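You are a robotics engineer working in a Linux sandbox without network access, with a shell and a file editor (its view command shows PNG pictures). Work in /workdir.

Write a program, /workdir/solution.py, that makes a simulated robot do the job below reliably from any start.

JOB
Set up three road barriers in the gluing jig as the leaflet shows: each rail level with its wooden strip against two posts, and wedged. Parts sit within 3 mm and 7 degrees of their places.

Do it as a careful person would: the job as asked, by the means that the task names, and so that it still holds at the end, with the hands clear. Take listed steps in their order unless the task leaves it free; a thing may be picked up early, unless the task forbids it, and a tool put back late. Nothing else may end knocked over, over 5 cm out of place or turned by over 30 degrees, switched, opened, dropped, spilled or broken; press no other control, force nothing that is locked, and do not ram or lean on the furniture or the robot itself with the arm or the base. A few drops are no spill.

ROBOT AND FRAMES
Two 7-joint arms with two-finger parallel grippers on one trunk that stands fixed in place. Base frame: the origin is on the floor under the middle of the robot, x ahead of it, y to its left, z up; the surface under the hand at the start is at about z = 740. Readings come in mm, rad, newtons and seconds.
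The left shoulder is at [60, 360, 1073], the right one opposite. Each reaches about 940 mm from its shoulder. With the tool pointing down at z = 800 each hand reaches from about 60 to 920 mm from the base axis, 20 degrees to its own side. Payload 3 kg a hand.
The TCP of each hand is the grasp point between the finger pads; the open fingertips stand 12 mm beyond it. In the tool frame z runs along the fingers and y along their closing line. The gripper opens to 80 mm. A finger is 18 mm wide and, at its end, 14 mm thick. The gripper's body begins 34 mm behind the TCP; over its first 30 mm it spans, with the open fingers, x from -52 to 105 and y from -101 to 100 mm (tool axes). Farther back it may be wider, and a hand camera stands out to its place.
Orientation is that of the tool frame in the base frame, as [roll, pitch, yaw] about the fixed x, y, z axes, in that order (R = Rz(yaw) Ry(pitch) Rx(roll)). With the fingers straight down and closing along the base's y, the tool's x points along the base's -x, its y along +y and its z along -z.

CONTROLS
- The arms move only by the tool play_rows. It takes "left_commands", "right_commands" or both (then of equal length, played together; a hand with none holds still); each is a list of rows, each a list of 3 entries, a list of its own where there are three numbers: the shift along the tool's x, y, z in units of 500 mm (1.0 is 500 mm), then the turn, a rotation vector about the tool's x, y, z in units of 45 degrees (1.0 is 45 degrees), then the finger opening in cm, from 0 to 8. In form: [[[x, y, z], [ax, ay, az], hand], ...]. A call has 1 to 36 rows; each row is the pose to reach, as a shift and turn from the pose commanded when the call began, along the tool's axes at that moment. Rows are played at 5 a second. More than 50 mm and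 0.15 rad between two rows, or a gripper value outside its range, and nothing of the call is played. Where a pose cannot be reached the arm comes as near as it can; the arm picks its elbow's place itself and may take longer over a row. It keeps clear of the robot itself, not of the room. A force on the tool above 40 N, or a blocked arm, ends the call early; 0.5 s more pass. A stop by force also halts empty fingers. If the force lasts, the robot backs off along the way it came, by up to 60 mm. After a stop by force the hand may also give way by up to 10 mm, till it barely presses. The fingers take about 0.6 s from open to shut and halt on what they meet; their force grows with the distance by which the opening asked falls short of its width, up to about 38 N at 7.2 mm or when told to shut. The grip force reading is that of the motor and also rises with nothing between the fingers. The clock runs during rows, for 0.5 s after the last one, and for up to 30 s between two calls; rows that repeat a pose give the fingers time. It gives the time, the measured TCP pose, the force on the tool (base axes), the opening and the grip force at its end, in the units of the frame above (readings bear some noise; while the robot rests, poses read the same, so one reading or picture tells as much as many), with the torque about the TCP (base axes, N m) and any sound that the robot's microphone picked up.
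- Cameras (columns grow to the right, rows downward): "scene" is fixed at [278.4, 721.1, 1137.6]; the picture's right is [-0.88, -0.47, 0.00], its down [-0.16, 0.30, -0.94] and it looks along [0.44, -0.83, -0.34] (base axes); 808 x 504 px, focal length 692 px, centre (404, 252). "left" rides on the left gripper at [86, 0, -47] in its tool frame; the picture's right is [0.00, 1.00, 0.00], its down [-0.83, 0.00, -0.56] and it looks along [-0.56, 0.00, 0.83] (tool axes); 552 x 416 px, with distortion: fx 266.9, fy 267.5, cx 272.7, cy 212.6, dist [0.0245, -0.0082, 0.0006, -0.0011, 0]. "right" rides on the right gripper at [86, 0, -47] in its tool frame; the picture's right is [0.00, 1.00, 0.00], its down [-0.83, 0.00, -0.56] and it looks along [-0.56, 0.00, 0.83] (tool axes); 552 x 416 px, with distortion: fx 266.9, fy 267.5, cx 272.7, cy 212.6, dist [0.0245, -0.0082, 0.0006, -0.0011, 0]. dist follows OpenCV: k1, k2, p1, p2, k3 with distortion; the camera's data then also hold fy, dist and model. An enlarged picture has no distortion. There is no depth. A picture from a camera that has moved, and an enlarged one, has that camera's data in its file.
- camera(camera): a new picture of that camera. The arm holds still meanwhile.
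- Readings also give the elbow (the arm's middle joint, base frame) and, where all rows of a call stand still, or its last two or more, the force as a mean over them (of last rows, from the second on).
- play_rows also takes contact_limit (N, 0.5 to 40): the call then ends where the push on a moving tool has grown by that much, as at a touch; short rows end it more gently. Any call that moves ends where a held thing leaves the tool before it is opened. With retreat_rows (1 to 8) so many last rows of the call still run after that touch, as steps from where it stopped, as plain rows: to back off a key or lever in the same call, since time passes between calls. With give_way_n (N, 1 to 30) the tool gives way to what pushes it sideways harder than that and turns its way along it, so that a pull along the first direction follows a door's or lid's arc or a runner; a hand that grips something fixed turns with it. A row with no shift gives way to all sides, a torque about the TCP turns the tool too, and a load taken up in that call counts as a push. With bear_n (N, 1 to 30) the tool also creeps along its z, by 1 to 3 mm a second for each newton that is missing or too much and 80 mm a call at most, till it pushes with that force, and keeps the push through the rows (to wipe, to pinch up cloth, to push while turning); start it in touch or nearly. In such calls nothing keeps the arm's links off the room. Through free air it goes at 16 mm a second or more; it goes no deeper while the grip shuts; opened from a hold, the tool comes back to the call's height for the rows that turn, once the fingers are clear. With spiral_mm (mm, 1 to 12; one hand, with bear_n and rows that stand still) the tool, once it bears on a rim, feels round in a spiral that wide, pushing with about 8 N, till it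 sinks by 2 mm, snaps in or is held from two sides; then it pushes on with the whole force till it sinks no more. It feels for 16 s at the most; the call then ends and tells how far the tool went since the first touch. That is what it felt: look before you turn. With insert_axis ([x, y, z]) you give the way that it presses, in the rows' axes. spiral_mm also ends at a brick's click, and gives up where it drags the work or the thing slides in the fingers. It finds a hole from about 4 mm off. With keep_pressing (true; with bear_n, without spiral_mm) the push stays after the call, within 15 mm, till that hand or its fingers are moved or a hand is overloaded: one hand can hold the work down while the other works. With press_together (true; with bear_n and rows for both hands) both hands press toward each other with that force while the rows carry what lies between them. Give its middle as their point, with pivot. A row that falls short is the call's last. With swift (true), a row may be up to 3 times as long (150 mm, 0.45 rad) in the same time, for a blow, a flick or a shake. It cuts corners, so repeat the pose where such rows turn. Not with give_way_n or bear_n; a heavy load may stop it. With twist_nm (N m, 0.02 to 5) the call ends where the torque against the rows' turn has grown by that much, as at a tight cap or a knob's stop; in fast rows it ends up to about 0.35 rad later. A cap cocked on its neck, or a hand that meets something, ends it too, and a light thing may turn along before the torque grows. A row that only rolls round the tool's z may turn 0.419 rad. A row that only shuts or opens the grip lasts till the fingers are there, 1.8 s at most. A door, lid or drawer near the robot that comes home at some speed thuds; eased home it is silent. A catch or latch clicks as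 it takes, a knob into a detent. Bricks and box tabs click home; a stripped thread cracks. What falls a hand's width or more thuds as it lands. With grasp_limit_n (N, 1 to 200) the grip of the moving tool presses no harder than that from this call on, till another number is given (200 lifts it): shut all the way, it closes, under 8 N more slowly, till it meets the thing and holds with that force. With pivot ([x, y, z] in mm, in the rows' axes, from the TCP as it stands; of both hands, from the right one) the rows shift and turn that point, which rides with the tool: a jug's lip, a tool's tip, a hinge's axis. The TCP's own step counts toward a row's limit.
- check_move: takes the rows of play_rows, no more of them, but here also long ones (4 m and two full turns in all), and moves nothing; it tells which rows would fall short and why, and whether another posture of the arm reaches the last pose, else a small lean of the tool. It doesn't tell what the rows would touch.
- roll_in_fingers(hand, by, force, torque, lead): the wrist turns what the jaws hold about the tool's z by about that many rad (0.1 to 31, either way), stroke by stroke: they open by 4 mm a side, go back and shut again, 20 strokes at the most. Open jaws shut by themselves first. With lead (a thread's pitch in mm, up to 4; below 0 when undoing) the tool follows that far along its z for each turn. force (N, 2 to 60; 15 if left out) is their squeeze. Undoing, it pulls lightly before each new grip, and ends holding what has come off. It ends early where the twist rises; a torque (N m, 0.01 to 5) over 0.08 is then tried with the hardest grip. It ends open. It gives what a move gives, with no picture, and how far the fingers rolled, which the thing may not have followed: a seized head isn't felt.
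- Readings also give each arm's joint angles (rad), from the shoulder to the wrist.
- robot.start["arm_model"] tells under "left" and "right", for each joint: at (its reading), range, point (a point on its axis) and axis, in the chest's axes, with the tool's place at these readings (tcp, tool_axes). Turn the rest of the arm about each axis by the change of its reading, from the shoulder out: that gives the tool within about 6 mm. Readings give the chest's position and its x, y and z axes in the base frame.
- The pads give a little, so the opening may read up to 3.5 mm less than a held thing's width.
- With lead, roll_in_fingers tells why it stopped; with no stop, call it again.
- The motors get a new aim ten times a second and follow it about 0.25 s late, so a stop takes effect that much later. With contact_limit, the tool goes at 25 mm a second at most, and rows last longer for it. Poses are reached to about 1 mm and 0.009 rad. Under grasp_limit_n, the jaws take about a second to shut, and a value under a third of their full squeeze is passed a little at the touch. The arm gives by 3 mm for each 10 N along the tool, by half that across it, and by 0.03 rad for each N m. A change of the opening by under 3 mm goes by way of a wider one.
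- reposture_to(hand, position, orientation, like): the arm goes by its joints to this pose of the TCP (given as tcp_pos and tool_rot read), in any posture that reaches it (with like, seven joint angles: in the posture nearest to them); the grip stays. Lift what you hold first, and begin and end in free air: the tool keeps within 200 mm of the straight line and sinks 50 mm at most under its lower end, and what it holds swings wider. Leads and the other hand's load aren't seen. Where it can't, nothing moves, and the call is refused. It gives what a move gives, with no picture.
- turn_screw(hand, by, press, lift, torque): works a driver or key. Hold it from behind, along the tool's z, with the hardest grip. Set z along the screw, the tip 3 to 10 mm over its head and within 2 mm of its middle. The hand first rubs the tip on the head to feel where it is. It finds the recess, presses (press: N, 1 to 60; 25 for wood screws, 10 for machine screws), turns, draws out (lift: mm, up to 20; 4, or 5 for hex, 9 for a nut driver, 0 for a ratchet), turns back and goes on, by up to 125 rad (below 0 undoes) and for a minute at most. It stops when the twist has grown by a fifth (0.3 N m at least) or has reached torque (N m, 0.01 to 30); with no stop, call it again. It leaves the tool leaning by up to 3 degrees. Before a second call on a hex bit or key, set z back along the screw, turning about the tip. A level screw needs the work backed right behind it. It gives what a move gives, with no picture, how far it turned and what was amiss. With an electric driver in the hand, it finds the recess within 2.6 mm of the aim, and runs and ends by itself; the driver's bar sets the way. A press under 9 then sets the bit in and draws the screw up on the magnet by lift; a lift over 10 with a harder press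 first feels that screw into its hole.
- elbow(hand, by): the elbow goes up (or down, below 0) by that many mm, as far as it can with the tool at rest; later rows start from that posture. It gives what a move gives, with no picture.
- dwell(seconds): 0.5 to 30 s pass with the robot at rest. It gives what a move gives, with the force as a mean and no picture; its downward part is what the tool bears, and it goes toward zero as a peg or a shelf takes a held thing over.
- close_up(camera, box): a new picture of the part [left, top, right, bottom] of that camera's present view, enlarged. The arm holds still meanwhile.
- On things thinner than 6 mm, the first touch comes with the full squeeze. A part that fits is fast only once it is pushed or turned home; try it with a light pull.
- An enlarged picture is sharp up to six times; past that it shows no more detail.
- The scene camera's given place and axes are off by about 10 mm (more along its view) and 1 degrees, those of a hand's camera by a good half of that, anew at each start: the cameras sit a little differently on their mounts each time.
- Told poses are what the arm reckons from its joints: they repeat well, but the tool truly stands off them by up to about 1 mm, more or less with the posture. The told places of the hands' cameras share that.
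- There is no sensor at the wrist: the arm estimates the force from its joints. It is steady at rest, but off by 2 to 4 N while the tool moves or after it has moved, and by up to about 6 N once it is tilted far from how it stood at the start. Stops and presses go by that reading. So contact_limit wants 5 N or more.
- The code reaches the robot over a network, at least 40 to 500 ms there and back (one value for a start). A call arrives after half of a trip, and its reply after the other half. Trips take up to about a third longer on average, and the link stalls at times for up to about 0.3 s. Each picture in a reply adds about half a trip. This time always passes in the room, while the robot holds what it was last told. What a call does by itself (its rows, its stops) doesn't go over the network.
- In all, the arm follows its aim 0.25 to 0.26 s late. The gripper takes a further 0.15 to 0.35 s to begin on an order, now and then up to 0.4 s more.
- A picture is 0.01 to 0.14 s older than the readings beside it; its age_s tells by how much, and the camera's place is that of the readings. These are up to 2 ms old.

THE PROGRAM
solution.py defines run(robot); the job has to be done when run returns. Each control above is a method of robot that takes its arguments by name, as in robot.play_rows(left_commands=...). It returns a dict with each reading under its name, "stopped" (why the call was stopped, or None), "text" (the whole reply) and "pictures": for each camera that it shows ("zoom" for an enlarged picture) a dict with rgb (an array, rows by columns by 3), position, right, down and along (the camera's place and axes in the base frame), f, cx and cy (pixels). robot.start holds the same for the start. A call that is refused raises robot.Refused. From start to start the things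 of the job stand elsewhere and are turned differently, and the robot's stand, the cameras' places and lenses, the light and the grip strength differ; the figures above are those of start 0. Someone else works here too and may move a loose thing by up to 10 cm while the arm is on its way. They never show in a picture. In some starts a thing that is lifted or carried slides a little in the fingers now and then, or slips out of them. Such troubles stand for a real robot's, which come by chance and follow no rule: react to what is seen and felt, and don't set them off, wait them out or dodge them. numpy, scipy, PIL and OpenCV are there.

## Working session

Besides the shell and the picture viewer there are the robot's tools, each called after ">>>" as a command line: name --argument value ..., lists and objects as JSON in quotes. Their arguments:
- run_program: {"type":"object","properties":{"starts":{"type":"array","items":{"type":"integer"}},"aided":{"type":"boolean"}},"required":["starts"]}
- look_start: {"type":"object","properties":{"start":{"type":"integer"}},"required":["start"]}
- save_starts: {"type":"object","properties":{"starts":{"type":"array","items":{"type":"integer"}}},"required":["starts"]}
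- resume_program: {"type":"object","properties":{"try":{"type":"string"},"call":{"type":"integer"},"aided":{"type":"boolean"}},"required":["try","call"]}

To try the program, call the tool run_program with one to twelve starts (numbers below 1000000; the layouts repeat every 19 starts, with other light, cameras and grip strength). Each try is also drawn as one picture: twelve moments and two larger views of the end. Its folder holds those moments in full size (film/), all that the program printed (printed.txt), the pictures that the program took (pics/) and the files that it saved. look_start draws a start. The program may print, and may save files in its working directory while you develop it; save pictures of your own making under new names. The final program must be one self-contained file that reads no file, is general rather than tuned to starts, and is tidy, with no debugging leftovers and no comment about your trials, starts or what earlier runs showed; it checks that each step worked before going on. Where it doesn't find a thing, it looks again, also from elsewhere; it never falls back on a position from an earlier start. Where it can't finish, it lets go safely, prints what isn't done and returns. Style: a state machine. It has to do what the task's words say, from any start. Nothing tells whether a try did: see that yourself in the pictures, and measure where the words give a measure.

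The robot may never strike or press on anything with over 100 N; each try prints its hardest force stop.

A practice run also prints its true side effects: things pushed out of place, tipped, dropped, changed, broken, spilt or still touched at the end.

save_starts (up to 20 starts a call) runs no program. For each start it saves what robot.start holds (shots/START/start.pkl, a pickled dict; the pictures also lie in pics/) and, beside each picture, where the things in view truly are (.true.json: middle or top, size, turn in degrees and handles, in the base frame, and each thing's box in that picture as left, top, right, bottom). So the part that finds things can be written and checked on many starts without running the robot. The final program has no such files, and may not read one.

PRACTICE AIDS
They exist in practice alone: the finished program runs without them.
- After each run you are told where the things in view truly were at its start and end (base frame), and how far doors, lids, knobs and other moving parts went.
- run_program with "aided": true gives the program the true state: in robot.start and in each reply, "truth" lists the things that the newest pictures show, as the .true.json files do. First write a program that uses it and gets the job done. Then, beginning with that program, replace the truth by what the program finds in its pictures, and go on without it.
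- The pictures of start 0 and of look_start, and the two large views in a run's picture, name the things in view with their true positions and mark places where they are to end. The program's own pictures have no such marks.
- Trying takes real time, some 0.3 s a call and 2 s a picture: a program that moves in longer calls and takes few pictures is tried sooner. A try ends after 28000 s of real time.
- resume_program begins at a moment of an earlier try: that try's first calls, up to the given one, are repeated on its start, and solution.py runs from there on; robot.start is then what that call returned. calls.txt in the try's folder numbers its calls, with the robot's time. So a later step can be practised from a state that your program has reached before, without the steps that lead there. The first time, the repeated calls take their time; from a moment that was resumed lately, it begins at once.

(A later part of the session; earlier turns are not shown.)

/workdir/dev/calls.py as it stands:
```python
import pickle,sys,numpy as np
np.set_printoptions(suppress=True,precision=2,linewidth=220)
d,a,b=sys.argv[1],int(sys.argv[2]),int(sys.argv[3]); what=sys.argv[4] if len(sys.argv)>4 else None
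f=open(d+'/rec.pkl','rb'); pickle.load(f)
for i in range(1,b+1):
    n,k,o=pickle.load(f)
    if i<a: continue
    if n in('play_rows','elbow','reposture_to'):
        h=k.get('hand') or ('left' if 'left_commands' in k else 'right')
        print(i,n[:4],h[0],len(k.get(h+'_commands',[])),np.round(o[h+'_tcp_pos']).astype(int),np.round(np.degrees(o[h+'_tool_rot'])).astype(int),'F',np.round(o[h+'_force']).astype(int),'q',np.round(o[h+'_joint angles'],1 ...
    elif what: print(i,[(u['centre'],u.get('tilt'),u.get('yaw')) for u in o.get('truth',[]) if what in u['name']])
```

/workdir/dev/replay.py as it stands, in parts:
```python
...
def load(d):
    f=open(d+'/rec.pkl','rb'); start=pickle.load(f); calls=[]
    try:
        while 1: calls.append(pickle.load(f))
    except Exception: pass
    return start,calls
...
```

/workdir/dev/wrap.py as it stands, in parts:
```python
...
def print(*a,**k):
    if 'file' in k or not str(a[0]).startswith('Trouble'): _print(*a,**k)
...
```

```bash
cd /workdir; python3 dev/calls.py runs/013_start3 243 254; sed -n 243,254p runs/013_start3/calls.txt | cut -c1-150; python3 - <<'E'
import pickle,numpy as np
f=open('/workdir/runs/013_start3/rec.pkl','rb'); pickle.load(f)
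for i in range(1,252):
    n,k,o=pickle.load(f)
print(n,[np.round(np.array(r[0])*500).tolist()+np.round(np.array(r[1])*45).tolist() for r in k['right_commands']]); print(o['text'][:900])
pickle.dump(k,open('/tmp/k251.pkl','wb'))
E
```

```text
243 play r 3 [ 601 -410  835] [-180    0  -94] F [0 0 0] q [-1.   0.6  0.9  2.2 -0.8  0.7 -1.1] elb [ 233 -519 1300] 
245 play r 4 [ 601 -410  835] [-180    0  -94] F [ 0 -1  0] q [-1.   0.6  0.9  2.2 -0.8  0.7 -1.1] elb [ 233 -519 1300] 
246 play r 8 [ 600 -410  770] [-180    0  -94] F [ 0 -1  1] q [-0.9  0.8  0.8  2.1 -0.9  0.6 -1. ] elb [ 265 -531 1262] 
247 play r 4 [ 600 -410  770] [180   0 -94] F [ 0  0 -1] q [-0.9  0.8  0.8  2.1 -0.9  0.6 -1. ] elb [ 265 -530 1262] 
248 play r 4 [ 600 -410  770] [180   0 -94] F [-1  0  0] q [-0.9  0.8  0.8  2.1 -0.9  0.6 -1. ] elb [ 265 -530 1262] 
249 play r 3 [ 601 -410  796] [180   0 -94] F [-1  0 -1] q [-0.9  0.7  0.8  2.2 -0.9  0.7 -1. ] elb [ 253 -526 1278] 
250 play r 3 [ 600 -410  838] [180   0 -94] F [0 0 0] q [-1.   0.6  0.9  2.2 -0.8  0.7 -1.1] elb [ 232 -516 1302] 
251 play r 13 [ 706 -103  837] [180   0 -94] F [ 0 -1  1] q [-0.3  1.   0.8  1.5 -0.8  1.  -0.7] elb [ 358 -377 1206] S
252 play r 4 [ 706 -103  837] [180   0 -94] F [-1  0  0] q [-0.3  1.   0.8  1.5 -0.8  1.  -0.7] elb [ 358 -378 1206] 
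253 play r 3 [ 707 -103  864] [180   0 -94] F [ 0 -1  0] q [-0.3  0.9  0.8  1.6 -0.8  1.  -0.7] elb [ 351 -378 1220] 
254 play r 4 [ 706 -103  864] [180   0 -94] F [ 0 -1 -1] q [-0.3  0.9  0.8  1.6 -0.8  1.  -0.7] elb [ 351 -378 1220] 
243 367.8 s play_rows
244 367.9 s close_up
245 371.1 s play_rows
246 374.4 s play_rows
247 377.3 s play_rows
248 378.7 s play_rows
249 380.4 s play_rows
250 381.6 s play_rows
251 384.9 s play_rows
252 386.8 s play_rows
253 388.5 s play_rows
254 390.7 s play_rows
play_rows [[-26.0, -7.0, -0.0, 0.0, -0.0, -0.0], [-52.0, -14.0, -0.0, 0.0, -0.0, -0.0], [-78.0, -21.0, -0.0, 0.0, -0.0, -0.0], [-104.0, -28.0, -0.0, 0.0, -0.0, -0.0], [-130.0, -35.0, -0.0, 0.0, -0.0, -0.0], [-156.0, -42.0, -0.0, 0.0, -0.0, -0.0], [-182.0, -49.0, -0.0, 0.0, -0.0, -0.0], [-208.0, -56.0, -0.0, 0.0, -0.0, -0.0], [-234.0, -62.0, -0.0, 0.0, -0.0, -0.0], [-260.0, -69.0, -0.0, 0.0, -0.0, -0.0], [-286.0, -76.0, -0.0, 0.0, -0.0, -0.0], [-312.0, -83.0, -0.0, 0.0, -0.0, -0.0], [-312.0, -83.0, -0.0, 0.0, -0.0, -0.0]]
t: 384.9
left_tcp_pos: [429.9, 319.3, 1006.9]
left_tool_rot: [-3.14, 0.171, 2.267]
left_force: [0.3, -0.1, -1.0]
left_moment: [0.14, 0.06, 0.01]
left_grip_width: 80.0
left_grasp_force: 0.0
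left_joint angles: [0.199, -0.524, -0.136, 2.798, 0.08, 0.747, -0.853]
left_elbow: [-23.1, 388.0, 1388.0]
right_tcp_pos: [706.3, -103.4, 837.2]
right_tool_rot: [3.134, -0.005, -1.649]
right_force: [-0.1, -1.1, 0.7]
right_moment: [0.11, 0.06, 0.0]
right_grip_width: 0.0
right_grasp_force: 24.8
right_joint angles: [-0.264, 0.967, 0.822, 1.545, -0.801, 1.002, -0.693]
right_elbow: [357.8, -377.0, 1205.9]
right joints allow a turn about the tool's z of: [3.665, -2.967]
chest position: [0.2, 0.0, 1072.9]
chest axes: [[1.0, 0.0001, -0.0001], [-0.0001, 1.0, 0.0001], [0.0001, -0.0001, 1.0]]
stopped in row 13 (right hand): the held thing left the tool; the commanded pose is now the measured one
```

```bash
cd /workdir; cat > solution.py <<'E'
import numpy as np, cv2
def run(robot):
    ims=[]
    for n in (4,2,2,2,2):
        rows=[[[-26*k/500,-7*k/500,0],[0,0,0],0] for k in range(1,n+1)]
        o=robot.play_rows(right_commands=rows)
        p=robot.close_up(camera='left',box=[150,60,470,300])
        ims.append(p['pictures']['zoom']['rgb'])
        print(np.round(o['right_tcp_pos']),o['right_grip_width'],o['stopped'],[(u['name'][-4:],u['centre'],u.get('tilt')) for u in p['truth'] if u['name'] in('large barrier rail','gluing jig')])
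    ims.append(ims[0]*0)
    cv2.imwrite('m.png',np.vstack([np.hstack(ims[:3]),np.hstack(ims[3:])])[...,::-1])
E
```

```text
(no output)
```

>>> resume_program --try "013_start3" --call 250 --aided true

```text
start 3: the program ran to its end; ended at 388 s after 10 calls; force stops 0; side effects: jig rail is still touched; picture: runs/014_start3/film.png
truly, at the start (base frame, mm): gluing jig middle [649.0, -67.0, 763.0], turned -94.0 degrees; large barrier post middle [483.0, 293.0, 759.0], turned -51.0 degrees; large barrier post middle [514.0, 212.0, 763.0], turned 115.0 degrees; large barrier rail middle [457.0, -323.0, 743.0], turned 126.0 degrees; red wedge middle [461.0, 181.0, 766.0], turned -44.0 degrees; large barrier post middle [629.0, 362.0, 759.0], turned 108.0 degrees; large barrier post middle [640.0, 203.0, 767.0], turned -88.0 degrees; large barrier rail middle [603.0, -376.0, 764.0], turned -94.0 degrees; red wedge middle [677.0, 112.0, 774.0], turned 104.0 degrees; large barrier post middle [747.0, 332.0, 763.0], turned -130.0 degrees; large barrier post middle [727.0, 189.0, 767.0], turned 112.0 degrees; large barrier rail middle [648.0, -379.0, 764.0], turned -94.0 degrees; red wedge middle [788.0, 134.0, 745.0], turned 108.0 degrees; post board middle [640.0, 205.0, 755.0], turned -90.0 degrees; green rag middle [627.0, 476.0, 761.0], its own corners [[631.0, 537.0, 742.0], [545.0, 501.0, 742.0], [701.0, 497.0, 764.0], [729.0, 489.0, 741.0]], 24% lying open; rail board middle [643.0, -379.0, 754.0], turned -94.0 degrees
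truly, at the end (base frame, mm): gluing jig middle [649.0, -67.0, 763.0], turned -94.0 degrees; large barrier post middle [719.0, -142.0, 776.0], turned -94.0 degrees; large barrier post middle [602.0, 7.0, 776.0], turned 86.0 degrees; red wedge middle [461.0, 181.0, 766.0], turned -44.0 degrees; large barrier post middle [659.0, -103.0, 769.0], turned -96.0 degrees; large barrier post middle [666.0, 2.0, 776.0], turned -94.0 degrees; large barrier rail middle [711.0, -72.0, 819.0], turned -94.0 degrees; red wedge middle [677.0, 112.0, 774.0], turned 104.0 degrees; large barrier post middle [592.0, -133.0, 776.0], turned 86.0 degrees; large barrier post middle [730.0, -3.0, 776.0], turned 86.0 degrees; large barrier rail middle [647.0, -379.0, 764.0], turned -94.0 degrees; red wedge middle [788.0, 134.0, 745.0], turned 108.0 degrees; barrier leaflet middle [945.0, -79.0, 873.0], turned -80.0 degrees; finished sample barrier middle [720.0, -385.0, 767.0], turned -94.0 degrees; rail board middle [642.0, -379.0, 754.0], turned -94.0 degrees; post board middle [640.0, 205.0, 755.0], turned -90.0 degrees
[ 636. -308.  838.] 6.0 None [(' jig', [649.0, -67.0, 763.0], 0), ('rail', [457.0, -323.0, 743.0], 90), ('rail', [639.0, -275.0, 819.0], 12), ('rail', [647.0, -379.0, 764.0], 0)]
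[ 655. -258.  837.] 5.6 None [(' jig', [649.0, -67.0, 763.0], 0), ('rail', [457.0, -323.0, 743.0], 90), ('rail', [657.0, -224.0, 818.0], 12), ('rail', [647.0, -379.0, 764.0], 0)]
[ 672. -207.  837.] 5.6 None [(' jig', [649.0, -67.0, 763.0], 0), ('rail', [457.0, -323.0, 743.0], 90), ('rail', [675.0, -174.0, 818.0], 11), ('rail', [647.0, -379.0, 764.0], 0)]
[ 691. -157.  838.] 5.6 None [(' jig', [649.0, -67.0, 763.0], 0), ('rail', [457.0, -323.0, 743.0], 90), ('rail', [693.0, -123.0, 819.0], 11), ('rail', [647.0, -379.0, 764.0], 0)]
[ 709. -106.  838.] 5.6 None [(' jig', [649.0, -67.0, 763.0], 0), ('rail', [457.0, -323.0, 743.0], 90), ('rail', [711.0, -72.0, 819.0], 11), ('rail', [647.0, -379.0, 764.0], 0)]
```

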